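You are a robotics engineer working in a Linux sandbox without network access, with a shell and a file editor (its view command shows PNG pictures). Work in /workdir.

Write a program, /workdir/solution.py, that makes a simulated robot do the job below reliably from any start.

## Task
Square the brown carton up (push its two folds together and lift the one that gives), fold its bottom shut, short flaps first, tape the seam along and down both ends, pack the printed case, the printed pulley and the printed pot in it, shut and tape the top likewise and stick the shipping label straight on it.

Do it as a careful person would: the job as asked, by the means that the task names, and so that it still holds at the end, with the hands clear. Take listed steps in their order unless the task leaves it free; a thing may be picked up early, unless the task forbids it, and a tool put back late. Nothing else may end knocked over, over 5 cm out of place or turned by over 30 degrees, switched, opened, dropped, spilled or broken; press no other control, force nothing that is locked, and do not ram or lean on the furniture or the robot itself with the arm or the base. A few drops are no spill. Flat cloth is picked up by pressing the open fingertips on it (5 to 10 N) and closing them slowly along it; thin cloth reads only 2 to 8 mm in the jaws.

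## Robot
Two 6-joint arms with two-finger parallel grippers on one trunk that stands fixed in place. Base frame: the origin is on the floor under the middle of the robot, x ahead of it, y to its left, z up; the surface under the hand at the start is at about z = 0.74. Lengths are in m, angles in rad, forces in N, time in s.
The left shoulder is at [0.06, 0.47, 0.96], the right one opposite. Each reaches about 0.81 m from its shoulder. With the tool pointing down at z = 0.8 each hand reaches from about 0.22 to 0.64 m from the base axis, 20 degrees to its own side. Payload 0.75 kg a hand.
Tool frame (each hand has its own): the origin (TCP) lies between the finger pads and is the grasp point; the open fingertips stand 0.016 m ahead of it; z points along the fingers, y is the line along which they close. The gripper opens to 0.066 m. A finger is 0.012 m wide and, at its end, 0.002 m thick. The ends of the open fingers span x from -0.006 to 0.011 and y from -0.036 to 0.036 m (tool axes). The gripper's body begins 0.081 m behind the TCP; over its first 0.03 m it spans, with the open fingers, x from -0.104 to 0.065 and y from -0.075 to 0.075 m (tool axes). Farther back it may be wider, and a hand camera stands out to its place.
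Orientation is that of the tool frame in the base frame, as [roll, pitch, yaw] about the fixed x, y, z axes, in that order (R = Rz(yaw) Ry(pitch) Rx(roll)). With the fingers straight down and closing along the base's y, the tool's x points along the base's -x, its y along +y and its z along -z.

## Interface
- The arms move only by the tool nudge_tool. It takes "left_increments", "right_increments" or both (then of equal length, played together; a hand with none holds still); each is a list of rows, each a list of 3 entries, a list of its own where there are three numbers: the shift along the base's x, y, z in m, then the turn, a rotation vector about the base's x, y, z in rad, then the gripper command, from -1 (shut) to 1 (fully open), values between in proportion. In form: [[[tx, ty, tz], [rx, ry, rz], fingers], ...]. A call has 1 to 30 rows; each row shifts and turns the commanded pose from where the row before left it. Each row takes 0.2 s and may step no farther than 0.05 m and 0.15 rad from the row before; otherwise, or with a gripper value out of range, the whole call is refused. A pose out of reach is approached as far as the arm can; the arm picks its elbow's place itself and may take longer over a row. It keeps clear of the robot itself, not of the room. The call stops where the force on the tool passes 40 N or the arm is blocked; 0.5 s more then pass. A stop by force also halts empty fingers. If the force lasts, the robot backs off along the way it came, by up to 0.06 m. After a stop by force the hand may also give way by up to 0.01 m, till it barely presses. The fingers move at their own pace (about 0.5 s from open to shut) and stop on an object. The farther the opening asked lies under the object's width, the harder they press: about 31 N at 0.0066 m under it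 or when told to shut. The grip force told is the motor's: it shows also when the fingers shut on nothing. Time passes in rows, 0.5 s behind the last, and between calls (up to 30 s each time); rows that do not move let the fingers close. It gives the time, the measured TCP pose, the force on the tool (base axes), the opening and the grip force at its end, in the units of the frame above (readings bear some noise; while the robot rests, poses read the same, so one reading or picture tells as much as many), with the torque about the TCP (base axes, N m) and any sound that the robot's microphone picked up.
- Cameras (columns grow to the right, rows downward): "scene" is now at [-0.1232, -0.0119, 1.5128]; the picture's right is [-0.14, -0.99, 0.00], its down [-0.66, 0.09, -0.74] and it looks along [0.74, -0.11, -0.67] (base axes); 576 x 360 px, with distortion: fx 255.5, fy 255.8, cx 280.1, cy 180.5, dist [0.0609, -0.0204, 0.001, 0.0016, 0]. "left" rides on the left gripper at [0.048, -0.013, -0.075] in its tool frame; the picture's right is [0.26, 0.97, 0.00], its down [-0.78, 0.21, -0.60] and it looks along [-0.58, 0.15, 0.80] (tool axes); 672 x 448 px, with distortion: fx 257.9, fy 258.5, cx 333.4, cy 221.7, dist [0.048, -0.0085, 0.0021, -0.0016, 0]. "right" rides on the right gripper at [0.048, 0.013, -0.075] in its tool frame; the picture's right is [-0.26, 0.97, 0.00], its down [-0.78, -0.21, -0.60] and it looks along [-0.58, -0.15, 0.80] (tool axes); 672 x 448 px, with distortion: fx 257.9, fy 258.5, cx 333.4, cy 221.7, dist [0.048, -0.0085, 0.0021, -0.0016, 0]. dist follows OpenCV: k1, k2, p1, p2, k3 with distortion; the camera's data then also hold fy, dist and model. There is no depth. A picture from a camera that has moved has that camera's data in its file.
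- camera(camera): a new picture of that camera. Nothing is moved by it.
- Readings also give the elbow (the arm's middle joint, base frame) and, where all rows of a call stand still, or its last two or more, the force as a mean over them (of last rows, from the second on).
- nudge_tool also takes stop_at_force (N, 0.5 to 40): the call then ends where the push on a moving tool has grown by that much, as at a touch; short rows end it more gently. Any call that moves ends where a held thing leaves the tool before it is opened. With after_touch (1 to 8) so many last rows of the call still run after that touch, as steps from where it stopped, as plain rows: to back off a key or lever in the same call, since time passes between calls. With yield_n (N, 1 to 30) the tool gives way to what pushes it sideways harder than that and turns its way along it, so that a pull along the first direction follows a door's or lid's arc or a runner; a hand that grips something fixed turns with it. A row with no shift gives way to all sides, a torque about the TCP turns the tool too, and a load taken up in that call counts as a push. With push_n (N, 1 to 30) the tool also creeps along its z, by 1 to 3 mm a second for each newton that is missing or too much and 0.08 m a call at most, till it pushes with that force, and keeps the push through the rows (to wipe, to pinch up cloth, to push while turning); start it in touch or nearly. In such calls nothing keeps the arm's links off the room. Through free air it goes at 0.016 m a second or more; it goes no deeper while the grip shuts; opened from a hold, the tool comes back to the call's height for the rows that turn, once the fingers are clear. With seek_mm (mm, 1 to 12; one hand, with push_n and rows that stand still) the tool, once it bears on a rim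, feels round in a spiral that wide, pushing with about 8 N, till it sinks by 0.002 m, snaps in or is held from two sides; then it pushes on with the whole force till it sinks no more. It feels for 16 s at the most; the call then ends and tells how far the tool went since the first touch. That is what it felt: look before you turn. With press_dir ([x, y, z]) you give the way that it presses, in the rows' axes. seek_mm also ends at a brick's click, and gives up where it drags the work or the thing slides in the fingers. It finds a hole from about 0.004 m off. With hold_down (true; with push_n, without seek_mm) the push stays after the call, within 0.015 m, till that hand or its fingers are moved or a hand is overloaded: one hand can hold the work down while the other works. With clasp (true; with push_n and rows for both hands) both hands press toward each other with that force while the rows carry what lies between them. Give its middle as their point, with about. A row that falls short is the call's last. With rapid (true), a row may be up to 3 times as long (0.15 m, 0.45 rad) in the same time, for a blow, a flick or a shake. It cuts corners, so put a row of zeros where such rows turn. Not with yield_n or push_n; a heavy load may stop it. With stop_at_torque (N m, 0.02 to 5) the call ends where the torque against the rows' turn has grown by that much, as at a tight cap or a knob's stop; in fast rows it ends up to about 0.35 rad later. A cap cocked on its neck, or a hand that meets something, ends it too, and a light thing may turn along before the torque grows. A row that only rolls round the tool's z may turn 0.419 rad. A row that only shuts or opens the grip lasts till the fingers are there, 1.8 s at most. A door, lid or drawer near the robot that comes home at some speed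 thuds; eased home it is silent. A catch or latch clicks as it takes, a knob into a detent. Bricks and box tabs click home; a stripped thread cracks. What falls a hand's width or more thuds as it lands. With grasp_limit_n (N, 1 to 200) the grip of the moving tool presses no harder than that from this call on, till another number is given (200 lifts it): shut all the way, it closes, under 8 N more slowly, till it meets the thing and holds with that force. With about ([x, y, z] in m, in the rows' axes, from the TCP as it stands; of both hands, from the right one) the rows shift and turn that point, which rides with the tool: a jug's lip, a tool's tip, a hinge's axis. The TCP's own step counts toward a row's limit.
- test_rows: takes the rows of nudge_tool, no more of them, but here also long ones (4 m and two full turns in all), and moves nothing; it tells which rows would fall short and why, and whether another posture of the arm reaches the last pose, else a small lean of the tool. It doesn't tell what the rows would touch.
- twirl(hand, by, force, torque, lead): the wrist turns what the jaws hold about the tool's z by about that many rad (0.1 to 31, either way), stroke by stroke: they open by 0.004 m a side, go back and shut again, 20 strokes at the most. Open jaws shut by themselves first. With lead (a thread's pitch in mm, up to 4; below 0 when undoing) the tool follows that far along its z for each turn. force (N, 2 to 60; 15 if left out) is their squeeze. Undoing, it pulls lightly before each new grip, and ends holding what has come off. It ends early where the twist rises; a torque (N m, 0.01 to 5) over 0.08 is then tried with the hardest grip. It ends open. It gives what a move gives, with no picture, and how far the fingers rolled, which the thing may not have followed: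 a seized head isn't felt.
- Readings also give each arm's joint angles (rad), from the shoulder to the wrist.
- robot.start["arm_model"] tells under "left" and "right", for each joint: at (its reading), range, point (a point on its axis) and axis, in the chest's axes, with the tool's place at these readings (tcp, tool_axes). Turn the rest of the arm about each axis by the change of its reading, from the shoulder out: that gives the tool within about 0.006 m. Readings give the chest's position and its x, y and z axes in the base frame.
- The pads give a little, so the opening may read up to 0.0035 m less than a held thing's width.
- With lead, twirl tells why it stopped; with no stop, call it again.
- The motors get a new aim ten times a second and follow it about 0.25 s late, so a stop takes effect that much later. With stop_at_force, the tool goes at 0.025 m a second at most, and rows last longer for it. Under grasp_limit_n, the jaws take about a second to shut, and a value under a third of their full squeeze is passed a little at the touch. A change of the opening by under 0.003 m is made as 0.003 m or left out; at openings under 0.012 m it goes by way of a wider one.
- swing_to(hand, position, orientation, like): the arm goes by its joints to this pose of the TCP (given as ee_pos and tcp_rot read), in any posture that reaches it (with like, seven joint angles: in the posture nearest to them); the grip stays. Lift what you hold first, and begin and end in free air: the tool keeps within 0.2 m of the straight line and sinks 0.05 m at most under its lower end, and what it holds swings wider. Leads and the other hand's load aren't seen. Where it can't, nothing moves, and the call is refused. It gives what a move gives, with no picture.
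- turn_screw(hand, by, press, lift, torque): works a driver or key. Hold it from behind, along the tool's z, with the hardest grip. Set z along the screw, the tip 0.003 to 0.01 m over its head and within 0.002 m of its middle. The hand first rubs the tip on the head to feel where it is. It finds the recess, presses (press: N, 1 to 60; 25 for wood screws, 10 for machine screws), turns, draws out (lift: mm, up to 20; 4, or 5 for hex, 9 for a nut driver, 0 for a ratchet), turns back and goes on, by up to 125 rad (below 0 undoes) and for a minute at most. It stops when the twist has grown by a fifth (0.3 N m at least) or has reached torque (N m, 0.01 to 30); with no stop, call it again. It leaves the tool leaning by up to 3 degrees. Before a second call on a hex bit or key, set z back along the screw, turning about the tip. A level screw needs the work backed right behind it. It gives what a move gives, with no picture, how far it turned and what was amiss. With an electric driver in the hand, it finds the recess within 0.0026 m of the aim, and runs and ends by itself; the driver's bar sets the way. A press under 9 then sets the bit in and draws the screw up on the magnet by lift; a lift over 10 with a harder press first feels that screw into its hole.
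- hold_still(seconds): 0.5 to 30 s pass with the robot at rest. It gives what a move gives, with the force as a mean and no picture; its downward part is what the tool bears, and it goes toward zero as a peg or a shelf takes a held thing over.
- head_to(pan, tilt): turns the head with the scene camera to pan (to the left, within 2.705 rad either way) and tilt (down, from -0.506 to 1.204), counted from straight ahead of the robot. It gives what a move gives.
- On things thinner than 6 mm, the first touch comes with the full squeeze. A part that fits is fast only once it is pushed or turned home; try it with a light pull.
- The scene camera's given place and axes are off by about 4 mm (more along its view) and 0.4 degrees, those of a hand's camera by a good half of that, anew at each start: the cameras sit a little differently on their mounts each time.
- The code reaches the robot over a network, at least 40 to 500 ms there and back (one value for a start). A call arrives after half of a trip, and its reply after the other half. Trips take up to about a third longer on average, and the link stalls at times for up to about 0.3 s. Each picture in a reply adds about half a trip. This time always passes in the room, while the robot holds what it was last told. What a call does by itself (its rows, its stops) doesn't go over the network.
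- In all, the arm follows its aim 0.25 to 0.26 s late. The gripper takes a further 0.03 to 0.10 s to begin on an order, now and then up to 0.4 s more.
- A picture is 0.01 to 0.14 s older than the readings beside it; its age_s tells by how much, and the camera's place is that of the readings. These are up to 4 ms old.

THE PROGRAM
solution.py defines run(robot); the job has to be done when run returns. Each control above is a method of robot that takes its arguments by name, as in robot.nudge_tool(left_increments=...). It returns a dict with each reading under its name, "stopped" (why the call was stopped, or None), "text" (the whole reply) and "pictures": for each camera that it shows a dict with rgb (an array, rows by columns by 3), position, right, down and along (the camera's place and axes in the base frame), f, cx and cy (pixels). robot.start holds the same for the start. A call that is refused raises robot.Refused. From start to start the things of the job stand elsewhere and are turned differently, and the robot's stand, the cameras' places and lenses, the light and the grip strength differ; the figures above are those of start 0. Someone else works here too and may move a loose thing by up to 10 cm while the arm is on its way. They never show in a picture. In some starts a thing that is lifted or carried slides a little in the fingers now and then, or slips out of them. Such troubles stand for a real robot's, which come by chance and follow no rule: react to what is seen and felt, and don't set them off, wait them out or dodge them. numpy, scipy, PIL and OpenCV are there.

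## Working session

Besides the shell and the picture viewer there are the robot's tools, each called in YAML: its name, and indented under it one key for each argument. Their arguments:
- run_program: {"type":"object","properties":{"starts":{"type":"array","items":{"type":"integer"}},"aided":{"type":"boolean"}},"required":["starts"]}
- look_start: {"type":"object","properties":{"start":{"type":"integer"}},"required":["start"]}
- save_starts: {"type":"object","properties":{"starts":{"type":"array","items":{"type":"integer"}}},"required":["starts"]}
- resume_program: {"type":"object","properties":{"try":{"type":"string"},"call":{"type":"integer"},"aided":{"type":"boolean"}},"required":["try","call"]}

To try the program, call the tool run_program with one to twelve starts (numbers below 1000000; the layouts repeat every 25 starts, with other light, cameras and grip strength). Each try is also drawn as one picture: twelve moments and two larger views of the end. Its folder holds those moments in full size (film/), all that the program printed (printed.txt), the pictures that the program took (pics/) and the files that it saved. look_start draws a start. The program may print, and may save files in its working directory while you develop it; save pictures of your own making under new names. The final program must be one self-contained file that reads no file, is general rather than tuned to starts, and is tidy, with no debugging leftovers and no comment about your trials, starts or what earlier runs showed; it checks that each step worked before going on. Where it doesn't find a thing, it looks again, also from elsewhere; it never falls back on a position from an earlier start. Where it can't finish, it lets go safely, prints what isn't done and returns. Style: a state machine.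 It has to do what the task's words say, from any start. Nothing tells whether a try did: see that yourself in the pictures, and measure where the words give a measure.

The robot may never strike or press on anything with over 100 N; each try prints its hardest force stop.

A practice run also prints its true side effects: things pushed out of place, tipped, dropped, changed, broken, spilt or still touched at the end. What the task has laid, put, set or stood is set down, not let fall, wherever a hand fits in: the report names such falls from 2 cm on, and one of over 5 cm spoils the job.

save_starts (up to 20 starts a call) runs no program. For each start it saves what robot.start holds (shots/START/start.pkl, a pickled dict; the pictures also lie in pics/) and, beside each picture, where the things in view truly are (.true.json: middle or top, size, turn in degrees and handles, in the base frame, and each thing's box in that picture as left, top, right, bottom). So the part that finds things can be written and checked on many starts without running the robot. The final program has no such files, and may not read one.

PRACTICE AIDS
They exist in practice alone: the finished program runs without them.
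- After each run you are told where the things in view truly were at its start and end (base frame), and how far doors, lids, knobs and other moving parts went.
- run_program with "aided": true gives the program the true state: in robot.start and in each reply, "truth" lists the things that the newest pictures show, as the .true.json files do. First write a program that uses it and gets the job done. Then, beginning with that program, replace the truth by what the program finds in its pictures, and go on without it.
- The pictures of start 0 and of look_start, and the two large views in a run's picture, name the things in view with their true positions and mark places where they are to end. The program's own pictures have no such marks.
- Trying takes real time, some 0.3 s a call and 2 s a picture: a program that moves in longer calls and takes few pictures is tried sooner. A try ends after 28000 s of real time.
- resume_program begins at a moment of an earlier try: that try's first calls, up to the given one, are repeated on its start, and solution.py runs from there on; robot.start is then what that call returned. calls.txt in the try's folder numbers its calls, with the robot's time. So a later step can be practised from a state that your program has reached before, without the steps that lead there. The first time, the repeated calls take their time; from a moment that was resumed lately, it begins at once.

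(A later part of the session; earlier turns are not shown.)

```bash
cd /workdir; cat src/c_view.py src/d_carton.py
```

```text
# ---------------------------------------------------------------- cameras

class View:
    """An undistorted picture and the pose of its camera."""

    def __init__(self, picture, gains=1.0):
        self.p = np.array(picture["position"], float)
        self.R = Rotation.from_matrix(
            np.column_stack([picture["right"], picture["down"], picture["along"]])).as_matrix()
        self.given = self.p, self.R
        self.focal = vec(picture["f"], picture.get("fy", picture["f"]))
        self.centre = vec(picture["cx"], picture["cy"])
        K = np.eye(3)
        K[:2, :2], K[:2, 2] = np.diag(self.focal), self.centre
        self.raw = cv2.undistort(np.ascontiguousarray(picture["rgb"]), K,
                                 np.array(picture.get("dist", np.zeros(5)), float))
        self.joints = None
        self.develop(gains)

    def develop(self, gains):
        """Takes out the camera's brightness and colour cast, and finds the edges."""
        self.rgb = np.clip(self.raw * gains, 0, 255).astype(np.uint8)
        self.hsv = cv2.cvtColor(self.rgb, cv2.COLOR_RGB2HSV)
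        smooth = cv2.GaussianBlur(self.rgb.astype(np.float32), (0, 0), 0.8) + 8
        # the robot is dark and grey, and so is whatever the picture does not cover
        self.dark = (smooth[..., 0] < 1.3 * smooth[..., 2]) & (smooth.max(2) < 95)
        shade = np.log(smooth @ vec(0.25, 0.35, 0.4).astype(np.float32))
        self.slope = np.dstack([cv2.Sobel(shade, cv2.CV_32F, *order) / 4 for order in ((1, 0), (0, 1))]
                               + [np.ones_like(shade)])
        self.slope[ndimage.binary_dilation(self.dark, iterations=2, border_value=1)] = 0

    def project(self, points):
        local = (points - self.p) @ self.R
        return local[..., :2] / np.maximum(local[..., 2:], 1e-3) * self.focal + self.centre

    def rays(self, pixels):
        flat = (np.asarray(pixels, float) - self.centre) / self.focal
        return np.concatenate([flat, np.ones(flat.shape[:-1] + (1,))], -1) @ self.R.T

    def on_plane(self, pixels, point, normal=Z):
        rays = self.rays(pixels)
        return self.p + rays * ((point - self.p) @ normal / (rays @ normal))[..., None]

    def sample(self, points, image=None):
        """The picture's values at a 2-d array of points; zero outside it."""
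        pixels = self.project(points).astype(np.float32)
        return cv2.remap(self.rgb if image is None else image, pixels, None, cv2.INTER_LINEAR)


def grid(origin, first, second, sizes, step):
    """Points on a plane; the array's rows run along the first axis."""
    a, b = (np.arange(-size / 2, size / 2, step) for size in sizes)
    return origin + a[:, None, None] * first + b[None, :, None] * second


def balance(views):
    """Gains that give the table its usual colour in the pictures of one camera."""
    points = grid(vec(0.48, 0, TABLE), X, Y, (0.36, 0.9), 0.01)
    rgb = np.vstack([view.sample(points, view.raw).reshape(-1, 3) for view in views]).astype(float)
    gains = vec(200, 168, 126) / np.percentile(rgb[(rgb[:, 0] > 1.15 * rgb[:, 2]) & (rgb[:, 0] > 70)], 70, axis=0)
    for view in views:
        view.develop(gains)
    return gains


def grain_marks(view):
    """Marks in the table's grain: their places as seen from this view, and what they look like."""
    points = grid(vec(0.52, 0, TABLE), X, Y, (0.66, 1.4), 0.001)
    grey = cv2.cvtColor(view.sample(points), cv2.COLOR_RGB2GRAY)
    usable = (grey > 70) & (norm(points - view.p, axis=2) < 0.6)
    keys, looks = cv2.SIFT_create(1500, contrastThreshold=0.01).detectAndCompute(
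        grey, cv2.erode(usable.astype(np.uint8), np.ones((13, 13))))
    pixels = np.array([key.pt[::-1] for key in keys]).reshape(-1, 2)
    return points[0, 0] + 0.001 * np.pad(pixels, ((0, 0), (0, 1))), looks


def shared_marks(a, b):
    """Places of the marks that two views have in common, as each of them sees them."""
    near = (np.abs(a[0][:, None, 0] - b[0][:, 0]) < 0.07) & (np.abs(a[0][:, None, 1] - b[0][:, 1]) < 0.07)
    if near.sum() < 1000:
        return None
    pairs = [(m[0].queryIdx, m[0].trainIdx)
             for m in cv2.BFMatcher().knnMatch(a[1], b[1], 2, mask=near.astype(np.uint8))
             if len(m) == 2 and m[0].distance < 0.75 * m[1].distance]
    if len(pairs) < 15:
        return None
    first, second = (marks[0][list(index)] for marks, index in zip((a, b), zip(*pairs)))
    good = cv2.findHomography(first[:, :2], second[:, :2], cv2.RANSAC, 0.001)[1]
    if good is None or good.sum() < 12:
        return None
    good = np.flatnonzero(good)
    good = good[np.linspace(0, len(good) - 1, min(len(good), 40)).astype(int)]
    return first[good], second[good]


def calibrate(arms, views):
    """Finds the errors of joints and camera mounts that make all views of the table agree.

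    views is a list of (hand, View). Returns the numbers of agreeing marks for the two hands.
    """
    marks = [grain_marks(view) for _, view in views]
    index, rays = [], []
    for i, j in itertools.combinations(range(len(views)), 2):
        shared = shared_marks(marks[i], marks[j])
        if shared:
            index += [(i, j)] * len(shared[0])
            rays.append(np.stack([(points - views[k][1].p) @ views[k][1].R
                                  for k, points in zip((i, j), shared)], 1))
    if not rays:
        return [0, 0]
    index, rays = np.array(index), np.vstack(rays)
    spread = np.tile([0.005, 0.003, 0.003] + [0.04] * 3 + [0.0025] * 3 + [0.005] * 3, 2)
    heights = np.array([view.p[2] for _, view in views])[index].sum(1) - 2 * TABLE

    def errors(x):
        x = dict(zip(HANDS, (x * spread).reshape(2, 12)))
        p, R = map(np.array, zip(*(arms[h].camera(view, x[h][:6], x[h][6:]) for h, view in views)))
        p, d = p[index], np.einsum("nkij,nkj->nki", R[index], rays)
        hits = p[..., :2] + d[..., :2] * (TABLE - p[..., 2:]) / d[..., 2:]
        return (hits[:, 0] - hits[:, 1]) * (heights / (p[..., 2].sum(1) - 2 * TABLE))[:, None]

    x = np.zeros(24)
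    for tolerance in (0.03, 0.01, 0.004, 0.002, 0.002, 0.002):
        e = errors(x)
        J = np.array([(errors(x + 1e-4 * dx) - e).ravel() / 1e-4 for dx in np.eye(24)])
        weight = np.repeat(1 / (1 + (norm(e, axis=1) / tolerance) ** 2), 2) / 0.004 ** 2
        x -= np.linalg.solve((J * weight) @ J.T + np.eye(24), (J * weight) @ e.ravel() + x)
    for h, found in zip(HANDS, (x * spread).reshape(2, 12)):
        arm = arms[h]
        arm.goal, arm.q = arm.goal + found[:6] - arm.offset, arm.q + found[:6] - arm.offset
        arm.offset, arm.mount = found[:6], found[6:]
    for h, view in views:
        view.p, view.R = arms[h].camera(view, arms[h].offset, arms[h].mount)
    agreeing = index[norm(errors(x), axis=1) < 0.003]
    return [sum(views[i][0] == h for i in agreeing.ravel()) for h in HANDS]


# ---------------------------------------------------------------- the carton

class Carton:
    """Where the carton is and how it is folded.

    Its axes: u along its length, v from bottom to top, w from the front wall to the back wall.
    `shear` is the angle between the walls; `flaps` holds how far the short and the long flaps
    are folded in, at the bottom and at the top.
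    """
    LENGTH, WIDTH, BOARD = 0.22, 0.15, 0.0035       # inside, and the board's thickness
    SHORT_HINGE, LONG_HINGE, FLAP = 0.0465, 0.0505, 0.0755

    def __init__(self, place, yaw, up, shear=90, flaps=((0, 0), (0, 0))):
        """up: 0 lying on its front wall, -1 bottom up, 1 top up."""
        self.yaw, self.up, self.shear, self.flaps = yaw, up, shear, flaps
        self.u = heading(yaw)
        self.n = np.cross(Z, self.u)
        self.v = up * Z if up else self.n
        self.w = np.cross(self.u, self.v)
        self.R = np.column_stack([self.u, self.v, self.w])
        if not up:
            height = self.WIDTH / 2 * np.sin(rad(shear)) + self.BOARD
        else:
            height = self.LONG_HINGE + (self.BOARD if flaps[up < 0][1] > 45 else self.FLAP)
        self.centre = vec(place[0], place[1], TABLE + height)
        self.foot = vec(place[0], place[1], TABLE)
        self.lid = self.centre + (self.LONG_HINGE + self.BOARD) * Z

    def but(self, **changes):
        return Carton(**{**dict(place=self.centre, yaw=self.yaw, up=self.up, shear=self.shear,
                                flaps=self.flaps), **changes})

    def folded(self, short, long):
        """The same carton with the flaps of its upper end folded so far."""
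        flaps = list(self.flaps)
        flaps[self.up > 0] = short, long
        return self.but(flaps=tuple(flaps))

    def panels(self):
        """Outer faces of walls and flaps, each as a corner, two sides and whether it is a flap."""
        rise = self.u * np.cos(rad(self.shear)) + self.w * np.sin(rad(self.shear))
        corner = self.centre - self.LENGTH / 2 * self.u - self.WIDTH / 2 * rise
        panels = []
        for k, side in enumerate((self.LENGTH * self.u, self.WIDTH * rise,
                                  -self.LENGTH * self.u, -self.WIDTH * rise)):
            along = unit(side)
            out = np.cross(self.v, along)
            hinge = (self.LONG_HINGE, self.SHORT_HINGE)[k % 2]
            panels.append((corner + self.BOARD * out - hinge * self.v, side, 2 * hinge * self.v, False))
            for end, angles in zip((-self.v, self.v), self.flaps):
                a = rad(angles[1 - k % 2])
                face = out * np.cos(a) + end * np.sin(a)
                panels.append((corner + hinge * end + self.BOARD * face + 0.003 * along, side - 0.006 * along,
                               self.FLAP * (end * np.cos(a) - out * np.sin(a)), True))
            corner = corner + side
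        return panels

    def edges(self, spacing=0.012):
        """Points on the edges that show in pictures, and the edges' directions."""
        points, directions = [], []
        for corner, a, b, flap in self.panels():
            lines = [(corner, b), (corner + a, b)]
            if flap:
                lines.append((corner + b, a))
                if abs(unit(b) @ self.v) < 0.8:
                    lines.append((corner, a))
            for start, side in lines:
                count = int(norm(side) / spacing)
                points.append(start + np.outer((np.arange(count) + 0.5) / count, side))
                directions.append(np.tile(unit(side), (count, 1)))
        return np.vstack(points), np.vstack(directions)

    def outline(self):
        """Points round the carton where it meets the table."""
        half = (self.LENGTH / 2 + self.WIDTH / 2 * abs(np.cos(rad(self.shear))) + self.BOARD,
                self.WIDTH / 2 + self.BOARD if self.up else self.LONG_HINGE + self.FLAP)
        line, ends = np.linspace(-1, 1, 9), np.repeat([-1, 1], 9)
        ring = np.vstack([np.column_stack([np.tile(line, 2), ends]), np.column_stack([ends, np.tile(line, 2)])])
        return self.foot + ring * half @ np.array([self.u, self.n])

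    def hides(self, points, eye):
        hidden = np.zeros(len(points), bool)
        sight = eye - points
        for corner, a, b, _ in self.panels():
            normal = unit(np.cross(a, b))
            f = (corner - points) @ normal / (sight @ normal + 1e-9)
            hit = points + f[:, None] * sight - corner
            hidden |= ((f * norm(sight, axis=1) > 0.002) & (f < 1)
                       & (np.abs(hit @ unit(a) - norm(a) / 2) < norm(a) / 2 + 0.002)
                       & (np.abs(hit @ unit(b) - norm(b) / 2) < norm(b) / 2 - 0.001))
        return hidden


def support(views, carton, shifts=np.zeros((1, 3)), spacing=0.012):
    """How strongly the pictures show the carton's edges, for each shift of the carton."""
    points, directions = carton.edges(spacing)
    total, count = 0.0, 0.0
    for view in views:
        seen = ~carton.hides(points, view.p) & ((points - view.p) @ view.R[:, 2] > 0.05)
        if not seen.any():
            continue
        along = view.project(points[seen] + 0.001 * directions[seen]) - view.project(points[seen])
        along /= norm(along, axis=1, keepdims=True) + 1e-9
        slope = view.sample(points[seen] + shifts[:, None], view.slope)
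        across = np.abs(slope[..., 0] * along[:, 1] - slope[..., 1] * along[:, 0])
        askew = np.abs(slope[..., 0] * along[:, 0] + slope[..., 1] * along[:, 1])
        clear = np.maximum(across - askew, 0)
        total += (clear / (clear + 0.08) + 0.2 * (1 - slope[..., 2])).sum(1)
        count += seen.sum()
    return total / max(count, 1)


def search(views, guess, reach, swing, step=0.003, spacing=0.012):
    """The carton near a guess, within so many metres and degrees; and its support."""
    shifts = grid(np.zeros(3), X, Y, np.broadcast_to(2 * np.array(reach) + 1e-6, 2), step).reshape(-1, 3)
    best = (-1, guess)
    for angle in np.arange(-rad(swing), rad(swing) + 1e-6, step / 0.13):
        carton = guess.but(yaw=guess.yaw + angle)
        scores = support(views, carton, shifts, spacing)
        if scores.max() > best[0]:
            best = scores.max(), carton.but(place=carton.centre + shifts[scores.argmax()])
    return best[::-1]


def strongest(found):
    return max(found, key=lambda pair: pair[1])


def locate(views, guess, reach=0.03, swing=10, shears=(0,)):
    """As search, but finely; and the shear may differ from the guess by one of these angles."""
    rough = strongest(search(views, guess.but(shear=guess.shear + s), reach, swing) for s in shears)[0]
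    return strongest(search(views, rough.but(shear=rough.shear + s), 0.003, 1.5, 0.001)
                     for s in ((-3, -1.5, 0, 1.5, 3) if len(shears) > 1 else (0,)))


def find_flat_carton(view):
    """The flat carton: a plain brown oblong on the grained table. Its slots tell which way round it lies."""
    step = 0.005
    points = grid(vec(0.48, 0, TABLE + 0.01), X, Y, (0.8, 1.1), step)
    shade = np.log(view.sample(points).astype(np.float32) + 8)
    grain = np.abs(cv2.Laplacian(shade[..., 2], cv2.CV_32F))
    brown = (shade[..., 0] - shade[..., 2] > 0.3) & (shade[..., 0] > np.log(80))
    tint = shade[..., 0] - 2 * shade[..., 2]
    likely = brown * (np.clip(1 - grain / 0.06, 0, 1) + np.clip((tint - np.median(tint[brown])) / 0.2, -1, 1))
    cells, best = grid(np.zeros(3), X, Y, (0.505, 0.505), step) + step / 2, (-np.inf,)
    for yaw in np.arange(0, np.pi, rad(3)):
        outside = (np.abs(cells @ about_z(yaw)) - (0.185, 0.126, 1)).max(2)
        scores = cv2.filter2D(likely, -1, 1.0 * (outside < 0) - 0.7 * (np.abs(outside - 0.015) < 0.015),
                              borderType=cv2.BORDER_CONSTANT)
        if scores.max() > best[0]:
            best = scores.max(), points.reshape(-1, 3)[scores.argmax()], yaw
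    return strongest(locate([view], Carton(best[1], yaw, 0, 2), 0.03, 8) for yaw in (best[2], best[2] - np.pi))
```

```bash
cd /workdir; cat src/e_things.py src/f_room.py
```

```text
# ---------------------------------------------------------------- the other things

HUES = {"gun": (0, 7, 125), "pulley": (68, 20, 80), "case": (107, 10, 110), "pot": (131, 12, 90)}
PART_SIZES = {"case": (0.081, 0.053, 0.028), "pulley": (0.052, 0.052, 0.03), "pot": (0.054, 0.054, 0.04)}
PART_GIRTH = {"case": (0.001, 0.027), "pulley": (0.001, 0.019), "pot": (0.012, 0.036)}    # heights of full width
PART_FOOT = TABLE + 0.009
LABEL_SIZE, FEEDER_TOP = (0.114, 0.076), TABLE + 0.075
# The tape gun's axes: x toward its nose, z along its roll.
HUB, HANDLE, ROLLER = vec(0.035, 0.008, 0), vec(-0.094, -0.016, 0), vec(0.141, -0.05, 0)


def coloured(view, name):
    hue, spread, saturation = HUES[name]
    return ((np.abs(wrap(view.hsv[..., 0] - float(hue), 180)) <= spread)
            & (view.hsv[..., 1] > saturation) & (view.hsv[..., 2] > 25))


def patches(view, mask, height, least, most):
    """Patches of a mask over the table whose area (m2) is within bounds, the largest first.

    Each comes as its pixels, laid on the level plane at this height.
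    """
    count, labels, stats, _ = cv2.connectedComponentsWithStats(mask.astype(np.uint8))
    found = []
    for k in np.flatnonzero(stats[:, 4] > 15)[1:]:
        pixels = np.argwhere(labels == k)[:, ::-1]
        points = view.on_plane(pixels, height * Z)
        middle = points.mean(0)
        depth = (middle - view.p) @ view.R[:, 2]
        area = len(pixels) * depth ** 3 / view.focal.prod() / norm(middle - view.p)
        if 0.15 < middle[0] < 0.8 and abs(middle[1]) < 0.68 and least < area < most:
            found.append((area, points))
    return [points for _, points in sorted(found, key=lambda f: -f[0])]


def find_part(view, name):
    """Middle of a part on the board and the bearing of its longer side, or None."""
    mask = cv2.morphologyEx(coloured(view, name).astype(np.float32), cv2.MORPH_CLOSE, np.ones((3, 3)))
    low, high = PART_FOOT + vec(*PART_GIRTH[name])
    for blob in patches(view, mask > 0, (low + high) / 2, 0.001, 0.008):
        points = grid(blob.mean(0) * LEVEL, X, Y, (0.13, 0.13), 0.001)
        plan = points[np.minimum(view.sample(points + low * Z, mask), view.sample(points + high * Z, mask)) > 0.5]
        if len(plan) > 600:
            return plan.mean(0), bearing(np.linalg.eigh(np.cov(plan.T))[1][:, -1])
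    return None


def find_gun(view):
    """Middle and bearing of the lying tape gun, from its red hub and handle; or None."""
    red = patches(view, coloured(view, "gun"), TABLE + 0.056, 0.0015, 0.007)
    for hub, handle in itertools.permutations(red, 2):
        long_hub, long_handle = (np.sqrt(np.linalg.eigvalsh(np.cov(p.T))[-1]) for p in (hub, handle))
        hub, handle = hub.mean(0), view.on_plane(view.project(handle.mean(0)), (TABLE + 0.029) * Z)
        if long_hub < 0.026 < long_handle and abs(norm((hub - handle)[:2]) - norm(HUB - HANDLE)) < 0.015:
            yaw = bearing(hub - handle) - bearing(HUB - HANDLE)
            return vec(*((hub + handle - about_z(yaw) @ (HUB + HANDLE)) / 2)[:2], TABLE + 0.029), yaw
    return None


def find_handle(view, yaw):
    """As find_gun, from a near view of the handle alone and its rough bearing."""
    for points in patches(view, coloured(view, "gun"), TABLE + 0.038, 0.0015, 0.005):
        way = np.linalg.eigh(np.cov(points.T))[1][:, -1]
        way *= np.sign(way @ heading(yaw))
        low, high = np.percentile(points @ way, (1, 99))
        if 0.1 < high - low < 0.135:
            middle = points.mean(0) + ((low + high) / 2 - points.mean(0) @ way) * way
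            return vec(*(middle - about_z(bearing(way)) @ HANDLE)[:2], TABLE + 0.029), bearing(way)
    return None


def whiteness(rgb):
    """1 for white paper, 0 for card, wood and whatever is dark."""
    rgb = rgb.astype(np.float32) + 1
    return np.clip((rgb[..., 2] / rgb[..., 0] - 0.72) / 0.12, 0, 1) * np.clip((rgb[..., 0] - 100) / 40, 0, 1)


def best_oblong(view, image, near, reach, yaws, step, fit):
    """Where on a level plane an image best shows the label: place, bearing and score.

    fit(mean, outside, x, y) gives the scores; mean(cells) is the image's mean over these cells,
    which lie so far outside the label's outline, at x along it and y across it.
    """
    points = grid(near, X, Y, (2 * reach + 0.18,) * 2, step)
    plane = view.sample(points, image.astype(np.float32))
    cells = grid(np.zeros(3), X, Y, ((2 * int(0.09 / step) + 0.5) * step,) * 2, step) + step / 4
    found = []
    for yaw in yaws:
        x, y, _ = np.moveaxis(cells @ about_z(yaw), 2, 0)
        scores = fit(lambda part: cv2.filter2D(plane, -1, part / part.sum(), borderType=cv2.BORDER_CONSTANT),
                     np.maximum(np.abs(x) - LABEL_SIZE[0] / 2, np.abs(y) - LABEL_SIZE[1] / 2), x, y)
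        found.append((points.reshape(-1, 3)[scores.argmax()], yaw, float(scores.max())))
    return max(found, key=lambda f: f[2])


def find_feeder(view):
    """The label on its feeder, by the dark rim round its held end. Its bearing points to that end."""
    def fit(mean, outside, x, y):
        rim = (np.abs(outside - 0.01) < 0.007) & (x > -0.02)
        sides = [mean(rim & side) for side in (y > 0.04, y < -0.04, x > 0.06)]
        return np.min(sides, 0) - mean(outside < -0.002)

    return best_oblong(view, (view.dark & view.raw.any(2)) - whiteness(view.rgb), vec(0.55, 0, FEEDER_TOP), 0.4,
                       rad(np.arange(-90, 90, 4)), 0.003, fit)


def find_label(view, near, yaw, reach=0.02, swing=10):
    """The white label near a place, by its outline."""
    def fit(mean, outside, x, y):
        return mean(np.abs(outside + 0.002) < 0.002) - mean(np.abs(outside - 0.002) < 0.002)

    return best_oblong(view, whiteness(view.rgb), near, reach,
                       yaw + rad(np.arange(-swing, swing + 0.1, 1)), 0.001, fit)


def table_limits(view):
    """The x of the table's front edge, and of the white leaflet or wall behind the work."""
    points = grid(vec(0.55, 0, TABLE), X, Y, (0.8, 0.8), 0.004)
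    rgb = view.sample(points).astype(np.float32)
    wood = (rgb[..., 0] > 1.2 * rgb[..., 2]) & (rgb[..., 0] > 130)
    white = ndimage.binary_opening(whiteness(rgb) > 0.5, np.ones((1, 30)))
    xs = points[:, 0, 0]
    return xs[(wood.mean(1) > 0.5).argmax()], xs[((white.any(1) & (xs > 0.6)) | (xs > 0.85)).argmax()]


# ---------------------------------------------------------------- room to move

def corners(xs, ys, zs):
    return np.array(list(itertools.product(xs, ys, zs)), float)


# Points on the open gripper, in the tool's axes: fingers, rail, camera, motor and wrist.
GRIPPER = np.vstack([corners([0.004], [-0.034, 0.034], [0.016]),
                     corners([-0.009, 0.02], [-0.045, 0.045], [-0.022]),
                     corners([-0.022, 0.022], [-0.075, 0, 0.075], [-0.081, -0.125]),
                     corners([0.065], [-0.025, 0.025], [-0.067, -0.09]),
                     corners([-0.104], [-0.024, 0.024], [-0.105, -0.14]),
                     corners([-0.035, 0.035], [-0.035, 0.035], [-0.17, -0.23])])


class Room:
    """The things to keep clear of, as upright boxes."""

    def __init__(self):
        self.boxes = {}
        self.front = 0.0            # x of the table's front edge
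        self.put("trunk", vec(-0.025, 0, 0), 0, (0.4, 1.2), 0.833)

    def put(self, name, middle, yaw, size, top):
        self.boxes[name] = vec(*middle[:2], 0), about_z(yaw), vec(size[0] / 2, size[1] / 2, top)

    def beside(self, carton):
        """This room with the standing carton in it."""
        room = Room()
        room.boxes = dict(self.boxes)
        room.put("carton", carton.centre, carton.yaw, (0.227, 0.157), carton.lid[2] + Carton.FLAP)
        return room

    def clearance(self, points, shifts=np.zeros(3), but=()):
        """Least distance of the points from the boxes (up to 5 cm), for each shift of the points."""
        least = np.full(shifts.shape[:-1], 0.05)
        for name, (middle, R, half) in self.boxes.items():
            low = points[points[:, 2] < half[2] + 0.05]
            if name not in but and len(low):
                out = np.abs((low - middle) @ R + (shifts @ R)[..., None, :]) - half
                least = np.minimum(least, np.maximum(np.maximum(out[..., 0], out[..., 1]), out[..., 2]).min(-1))
        return least


def gripper_points(poses):
    return np.vstack([p + GRIPPER @ R.T for p, R in poses])
```

```bash
cd /workdir; cat src/g_paths.py
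```

```text
# ---------------------------------------------------------------- paths of the hands

def side(hand):
    return 1 if hand == "left" else -1


def from_shoulder(hand, point):
    return unit((point - vec(0.06, 0.47 * side(hand), 0)) * LEVEL)


def looking(place, target, roll):
    """Tool pose that puts the hand's camera at a place, with a point in the free part of its picture."""
    R = axes(target - place, -heading(roll)) @ about_y(rad(16))
    return place - R @ vec(0.048, 0, -0.075), R


def drag_paths(stops, height=0.012):
    """Shut fingertips on the flat carton, as it goes through these places."""
    paths = {}
    for h in HANDS:
        points = [c.foot - 0.09 * side(h) * c.u + height * Z for c in stops]
        paths[h] = [tip_at(p, tilted(from_shoulder(h, p), np.clip(250 * (norm(
            (p - vec(0.06, 0.47 * side(h), 0)) * LEVEL) - 0.47), 12, 45))) for p in points]
    return paths


def opened(carton, slide, shear=90):
    """The lying carton at a stage of its opening. It slides to the right, which makes room on its left."""
    along = [slide * np.interp(s, (20, 80), (0, 1)) + 0.075 * np.cos(rad(s)) for s in (carton.shear, shear)]
    return carton.but(place=carton.centre + (along[1] - along[0]) * carton.u, shear=shear)


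def fold_poses(carton, slide, shear, gap=0.0, lift=0.0):
    """Open fingers at the two folds of the opening carton, so far off them and over them.

    The flat carton gives only if it is pushed at the height of its creases. Later the right fingers'
    sides bear on their fold from above, so that they can go on alone once the walls stand upright.
    """
    u, a = carton.u, rad(shear)
    left_fold = opened(carton, slide, shear).foot - (0.11 + 0.075 * np.cos(a)) * u
    right_fold = left_fold + (0.22 + 0.15 * np.cos(a) + 0.002 * np.sin(a)) * u + (0.0027 + 0.153 * np.sin(a)) * Z
    lean = np.interp(shear, (45, 85), (20, 44))
    depth = np.interp(shear, (25, 45, 85), (0, 0.008, 0.014))
    return {"left": tip_at(left_fold - gap * u + (lift + 0.01 * np.sin(rad(lean))) * Z,
                           tilted(u, lean), vec(-0.001, 0, 0.016)),
            "right": tip_at(right_fold + gap * u + lift * Z, tilted(-u, np.interp(shear, (20, 45, 85), (24, 5, -12))),
                            vec(-0.001 - 0.21 * depth, 0, 0.016 - depth))}


def stand_frames(tube, goal):
    """Middle and axes of the carton while it is lifted and turned bottom up."""
    frames = []
    for angle, height in ((0, 0.0785), (16, 0.135), (35, 0.18), (60, 0.18), (92, 0.16), (92, 0.12)):
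        f = np.clip((angle - 16) / 74, 0, 1)
        frames.append((tube.foot + (goal.foot - tube.foot) * f + height * Z,
                       about_z(wrap(goal.yaw - tube.yaw) * f) @ turn(tube.u, -rad(angle)) @ tube.R))
    return frames


def stand_path(tube, goal):
    """The left hand takes the upper bottom flap of the lying carton, and stands the carton up by it."""
    a = rad(50)
    held = axes(vec(np.sin(a), np.cos(a), 0), vec(np.cos(a), -np.sin(a), 0))
    grasp = vec(0.075 * np.cos(rad(tube.shear)), -0.098, 0.075 * np.sin(rad(tube.shear)) + 0.002)
    path = [tip_at(middle + R @ grasp, R @ held, vec(0.004, 0, 0.008)) for middle, R in stand_frames(tube, goal)]
    path[0] = tip_at(tube.centre + tube.R @ grasp, path[1][1], vec(0.004, 0, 0.008))
    back = -0.075 * tube.R @ held[:, 2]
    return [shifted(path[0], back + 0.08 * Z), shifted(path[0], back + 0.012 * Z)] + path


def short_flap_paths(carton):
    """The inner fingertip of each open hand bends a short flap in, until the hand straddles flap and wall."""
    hinge, paths = carton.centre + Carton.SHORT_HINGE * Z, {h: [] for h in HANDS}
    for h, (inward, height) in itertools.product(HANDS, (
            (-0.035, 0.1), (-0.025, 0.062), (0, 0.06), (0.026, 0.048), (0.04, 0.025), (0.042, 0), (0.035, -0.03))):
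        out, late = -side(h) * carton.u, np.interp(inward, (-0.025, 0.026), (0, 1))
        lean = -0.21 * out + 0.1 * carton.n if h == "left" else -0.21 * late * out + (0.45 - 0.21 * late) * carton.n
        R = axes(lean - Z, carton.n)
        inner = vec(0.004, -0.034 * np.sign(R[:, 1] @ out), 0.016)
        paths[h].append(tip_at(hinge + (0.11 - inward) * out + height * Z, R, inner))
    return paths


def over_lid(carton, way, lean, *places):
    """Poses with the fingertips at places along the lid, across it and over it.

    The tool leans toward a direction that is counted from the carton's length.
    """
    R = tilted(heading(carton.yaw + rad(way)), lean)
    return [tip_at(carton.lid + np.array(place) @ np.array([carton.u, carton.n, Z]), R) for place in places]


def long_flap_paths(carton):
    """The right hand backs the carton up while the left folds the far flap; then the right folds the near
    one, and the left takes over both with open fingers."""
    return [("right", over_lid(carton, 90, 38, (-0.02, -0.12, 0.11), (-0.02, -0.12, 0.026), (-0.02, -0.083, 0.026))),
            ("left", over_lid(carton, -18, 40, (-0.04, 0.125, 0.12), (-0.04, 0.125, 0.056), (-0.04, 0.048, 0.054),
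                              (-0.04, 0.02, 0.042), (-0.04, 0.012, 0.026), (-0.04, 0.024, 0))),
            ("right", over_lid(carton, 90, 38, (-0.02, -0.115, 0.026), (0, -0.115, 0.06), (0, -0.058, 0.058),
                               (0, -0.032, 0.044), (0, -0.023, 0.026), (0, -0.03, 0),
                               (0, -0.03, 0.04), (0, -0.12, 0.1))),
            ("left", over_lid(carton, -18, 40, (-0.04, 0.038, 0.076))
             + over_lid(carton, 0, 35, (-0.08, 0.004, 0.076), (-0.08, 0.002, 0)))]


class Hold:
    """How the tape gun sits in the right hand: its nose sinks as it is lifted, and it may slide."""
    GRASP = vec(-0.061, -0.016, -0.003)
    WEIGHT, GIVE = 4.5, 0.13                        # N, and rad for each N m about the roll's axis

    def __init__(self, pivot=35, slide=0.0):
        self.pivot, self.slide = pivot, slide
        self.R = about_y(-rad(pivot)) * (1, -1, -1)
        self.roller, self.middle = self.point(ROLLER), self.point(0.025 * X)

    def point(self, of_gun):
        return self.R @ (of_gun - self.GRASP + self.slide * X)

    def pose(self, carton, along, height, lean, force=np.zeros(3)):
        """The roller at a place on its way from the right end to the left, the handle leaning ahead.

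        The pads give, so the hand turns farther than the gun when the roller presses.
        """
        G = axes(-carton.n, -Z * np.cos(rad(lean)) + carton.u * np.sin(rad(lean)))
        p, R = tip_at(carton.lid - along * carton.u + height * Z, G @ self.R.T, self.roller)
        torque = np.cross(R @ self.roller, force) + np.cross(R @ self.middle, self.WEIGHT * Z)
        return p, turn(carton.n, self.GIVE * torque @ carton.n) @ R


def gun_path(gun, roll=0, pivot=35):
    """From over the lying gun down to its handle, and up again while its nose stays on the table.

    The wrist is near one end of its roll; `roll` tells which, if that is settled.
    """
    middle, yaw = gun
    grasp = middle + about_z(yaw) @ Hold.GRASP
    askew = wrap(yaw - bearing(from_shoulder("right", grasp)))
    roll = np.copysign(1, roll or askew)
    way = heading(yaw - askew + roll * max(roll * askew, rad(11)))
    R = axes(-Z, way)
    path = [(grasp + height * Z, R) for height in (0.13, 0.045, 0)]
    for angle in (12, 25, pivot, pivot + 10, pivot + 20):
        a = rad(angle)
        path.append((grasp + (0.214 * np.sin(a) + 0.026 * (np.cos(a) - 1)) * Z,
                     turn(np.cross(Z, way), rad(max(0, angle - pivot))) @ R))
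    return path + [shifted(path[-1], 0.13 * Z)]


def swung(first, last, way):
    """From one pose to another by a turn round the vertical, to the left (1) or to the right (-1)."""
    angle = way * (way * (bearing(last[1][:, 1]) - bearing(first[1][:, 1])) % (2 * np.pi))
    poses = [between(first, (last[0], about_z(-angle) @ last[1]), f) for f in np.linspace(0, 1, 16)]
    return [(first[0] + (p - first[0]) * f, about_z(angle * f) @ R) for f, (p, R) in zip(np.linspace(0, 1, 16), poses)]


def clasping(middle, A, lean, gap=0.0):
    """Open fingertips of both hands on the long walls of the carton, whose axes are A.

    The tips hold only while they stand nearly square on the card.
    """
    poses = {}
    for h, roll in zip(HANDS, (163, 25)):
        out, line = side(h) * Y, about_y(rad(roll)) @ X
        z = np.cross(out, line) * np.sin(rad(lean)) - out * np.cos(rad(lean))
        poses[h] = tip_at(middle + A @ ((Carton.WIDTH / 2 + Carton.BOARD + gap) * out - 0.02 * Z),
                          A @ axes(z, np.cross(line, z)))
    return poses


def turning_frames(start, goal):
    """Middle and axes of the carton, and the hands' lean, while it is turned over in the air."""
    high = vec(0.385, -0.01, 0.98)
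    stages = ([(start.centre + height * Z, start.yaw, 0, -12) for height in (0, 0.06)]
              + [(high, rad(-15), 45 * k, 4 * k - 8) for k in range(5)]
              + [(goal.centre + height * Z, goal.yaw, 180, 12) for height in (0.08, 0.015, -0.002)])
    return [(middle, about_z(yaw) @ about_y(-rad(angle)), lean) for middle, yaw, angle, lean in stages]


def turning_paths(start, goal):
    frames = turning_frames(start, goal)
    (a, A, first), (b, B, last) = frames[0], frames[-1]
    poses = ([clasping(a + 0.1 * Z, A, first - 20, 0.025), clasping(a, A, first, 0.015)]
             + [clasping(*frame) for frame in frames]
             + [clasping(b + 0.005 * Z, B, last, 0.015), clasping(b + 0.13 * Z, B, last + 25, 0.03)])
    return {h: [pose[h] for pose in poses] for h in HANDS}


def holding(name, foot, way, lean=25):
    """The left hand on a part whose foot is at a point."""
    return tip_at(foot + (PART_SIZES[name][2] - 0.012) * Z, tilted(way, lean), vec(0.004, 0, 0.006))


def picking_path(name, place, way, lean):
    foot = place * LEVEL + PART_FOOT * Z
    return [holding(name, foot + height * Z - back * way, way, lean)
            for height, back in ((0.19, 0.03), (0.09, 0.02), (0.04, 0.005), (0, 0))]


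# Places along and across the carton, near its middle, where the short flaps do not sweep.
SLOTS = {"case": (0, 0.03), "pulley": (-0.028, -0.035), "pot": (0.028, -0.035)}


def packing_path(carton, name, sign):
    """The gripper is too broad to go in upright: it leans, and sets the part down by the wall it points at."""
    along, across = SLOTS[name] * vec(1, sign)
    path = []
    for f, height, roll in ((0.2, 0.21, 16), (0.6, 0.17, 10), (1, 0.11, 0), (1, 0.017, 0)):
        p, R = holding(name, carton.foot + f * (along * carton.u + across * carton.n) + height * Z,
                       np.sign(across) * carton.n)
        path.append((p, turn(carton.n, -rad(roll)) @ R))
    return path


def towing_paths(stops):
    """The left hand pinches the left short flap of the standing carton, as that goes through these places."""
    return {"left": [tip_at(c.centre - 0.112 * c.u + (Carton.SHORT_HINGE + Carton.FLAP - 0.024) * Z,
                            tilted(-c.n, 10)) for c in stops]}


def beside_path(carton):
    """The left hand makes way for the tape gun, and holds the lid down next to the seam."""
    return (over_lid(carton, 0, 35, (-0.08, 0.002, 0.03), (-0.11, 0.05, 0.07), (-0.09, 0.12, 0.07))
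            + over_lid(carton, -50, 50, (-0.01, 0.09, 0.04), (-0.01, 0.055, 0.025), (-0.01, 0.055, 0)))


END = Carton.LENGTH / 2 + Carton.BOARD
# The roller's way: along the seam, height over the lid, and lean of the gun.
TAPE_WAY = ((-0.15, 0.05, 0), (-0.15, -0.045, -2), (-0.125, 0.02, -2), (-0.015, 0.02, 5), (0.09, 0.02, 47),
            (0.13, 0.02, 47), (0.14, -0.045, 47), (0.15, 0.09, 30))


# ---------------------------------------------------------------- plans
# A plan gives the points of the room that a piece of work takes up, and its (hand, path) pairs.

def shape(*cartons):
    return np.vstack([carton.edges(0.04)[0] for carton in cartons])


def opening(carton, slide):
    shears = [carton.shear] + [s for s in (20, 45, 65, 85, 110, 135) if s > carton.shear]
    stages = [(carton.shear, 0.025, 0.09), (carton.shear, 0.025)] + [(s,) for s in shears]
    poses = [fold_poses(carton, slide, *stage) for stage in stages]
    tube = opened(carton, slide)
    return (shape(*(opened(carton, slide, shear) for shear in shears)),
            [("left", [pose["left"] for pose in poses[:-2]]), ("right", [pose["right"] for pose in poses]),
             ("left", stand_path(tube, tube)[:4])])


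def closing(carton, _):
    roller = carton.lid + np.array([(a, b, -0.068) for a in (-0.16, 0.14, 0.17) for b in (-0.035, 0.035)]) @ (
        np.array([carton.u, carton.n, Z]))
    moves = [("right", [Hold().pose(carton, *stage) for stage in TAPE_WAY]), ("left", beside_path(carton))]
    moves += list(short_flap_paths(carton).items()) + long_flap_paths(carton)
    return np.vstack([shape(carton), roller]), moves + (clasp(carton, _)[1] if carton.up < 0 else [])


def clasp(carton, _):
    paths = turning_paths(carton, carton)
    return shape(carton), [(h, paths[h][:4] if carton.up < 0 else paths[h][-5:]) for h in HANDS]


def packing(carton, sign):
    return shape(carton), [("left", packing_path(carton, name, sign)) for name in SLOTS]
```

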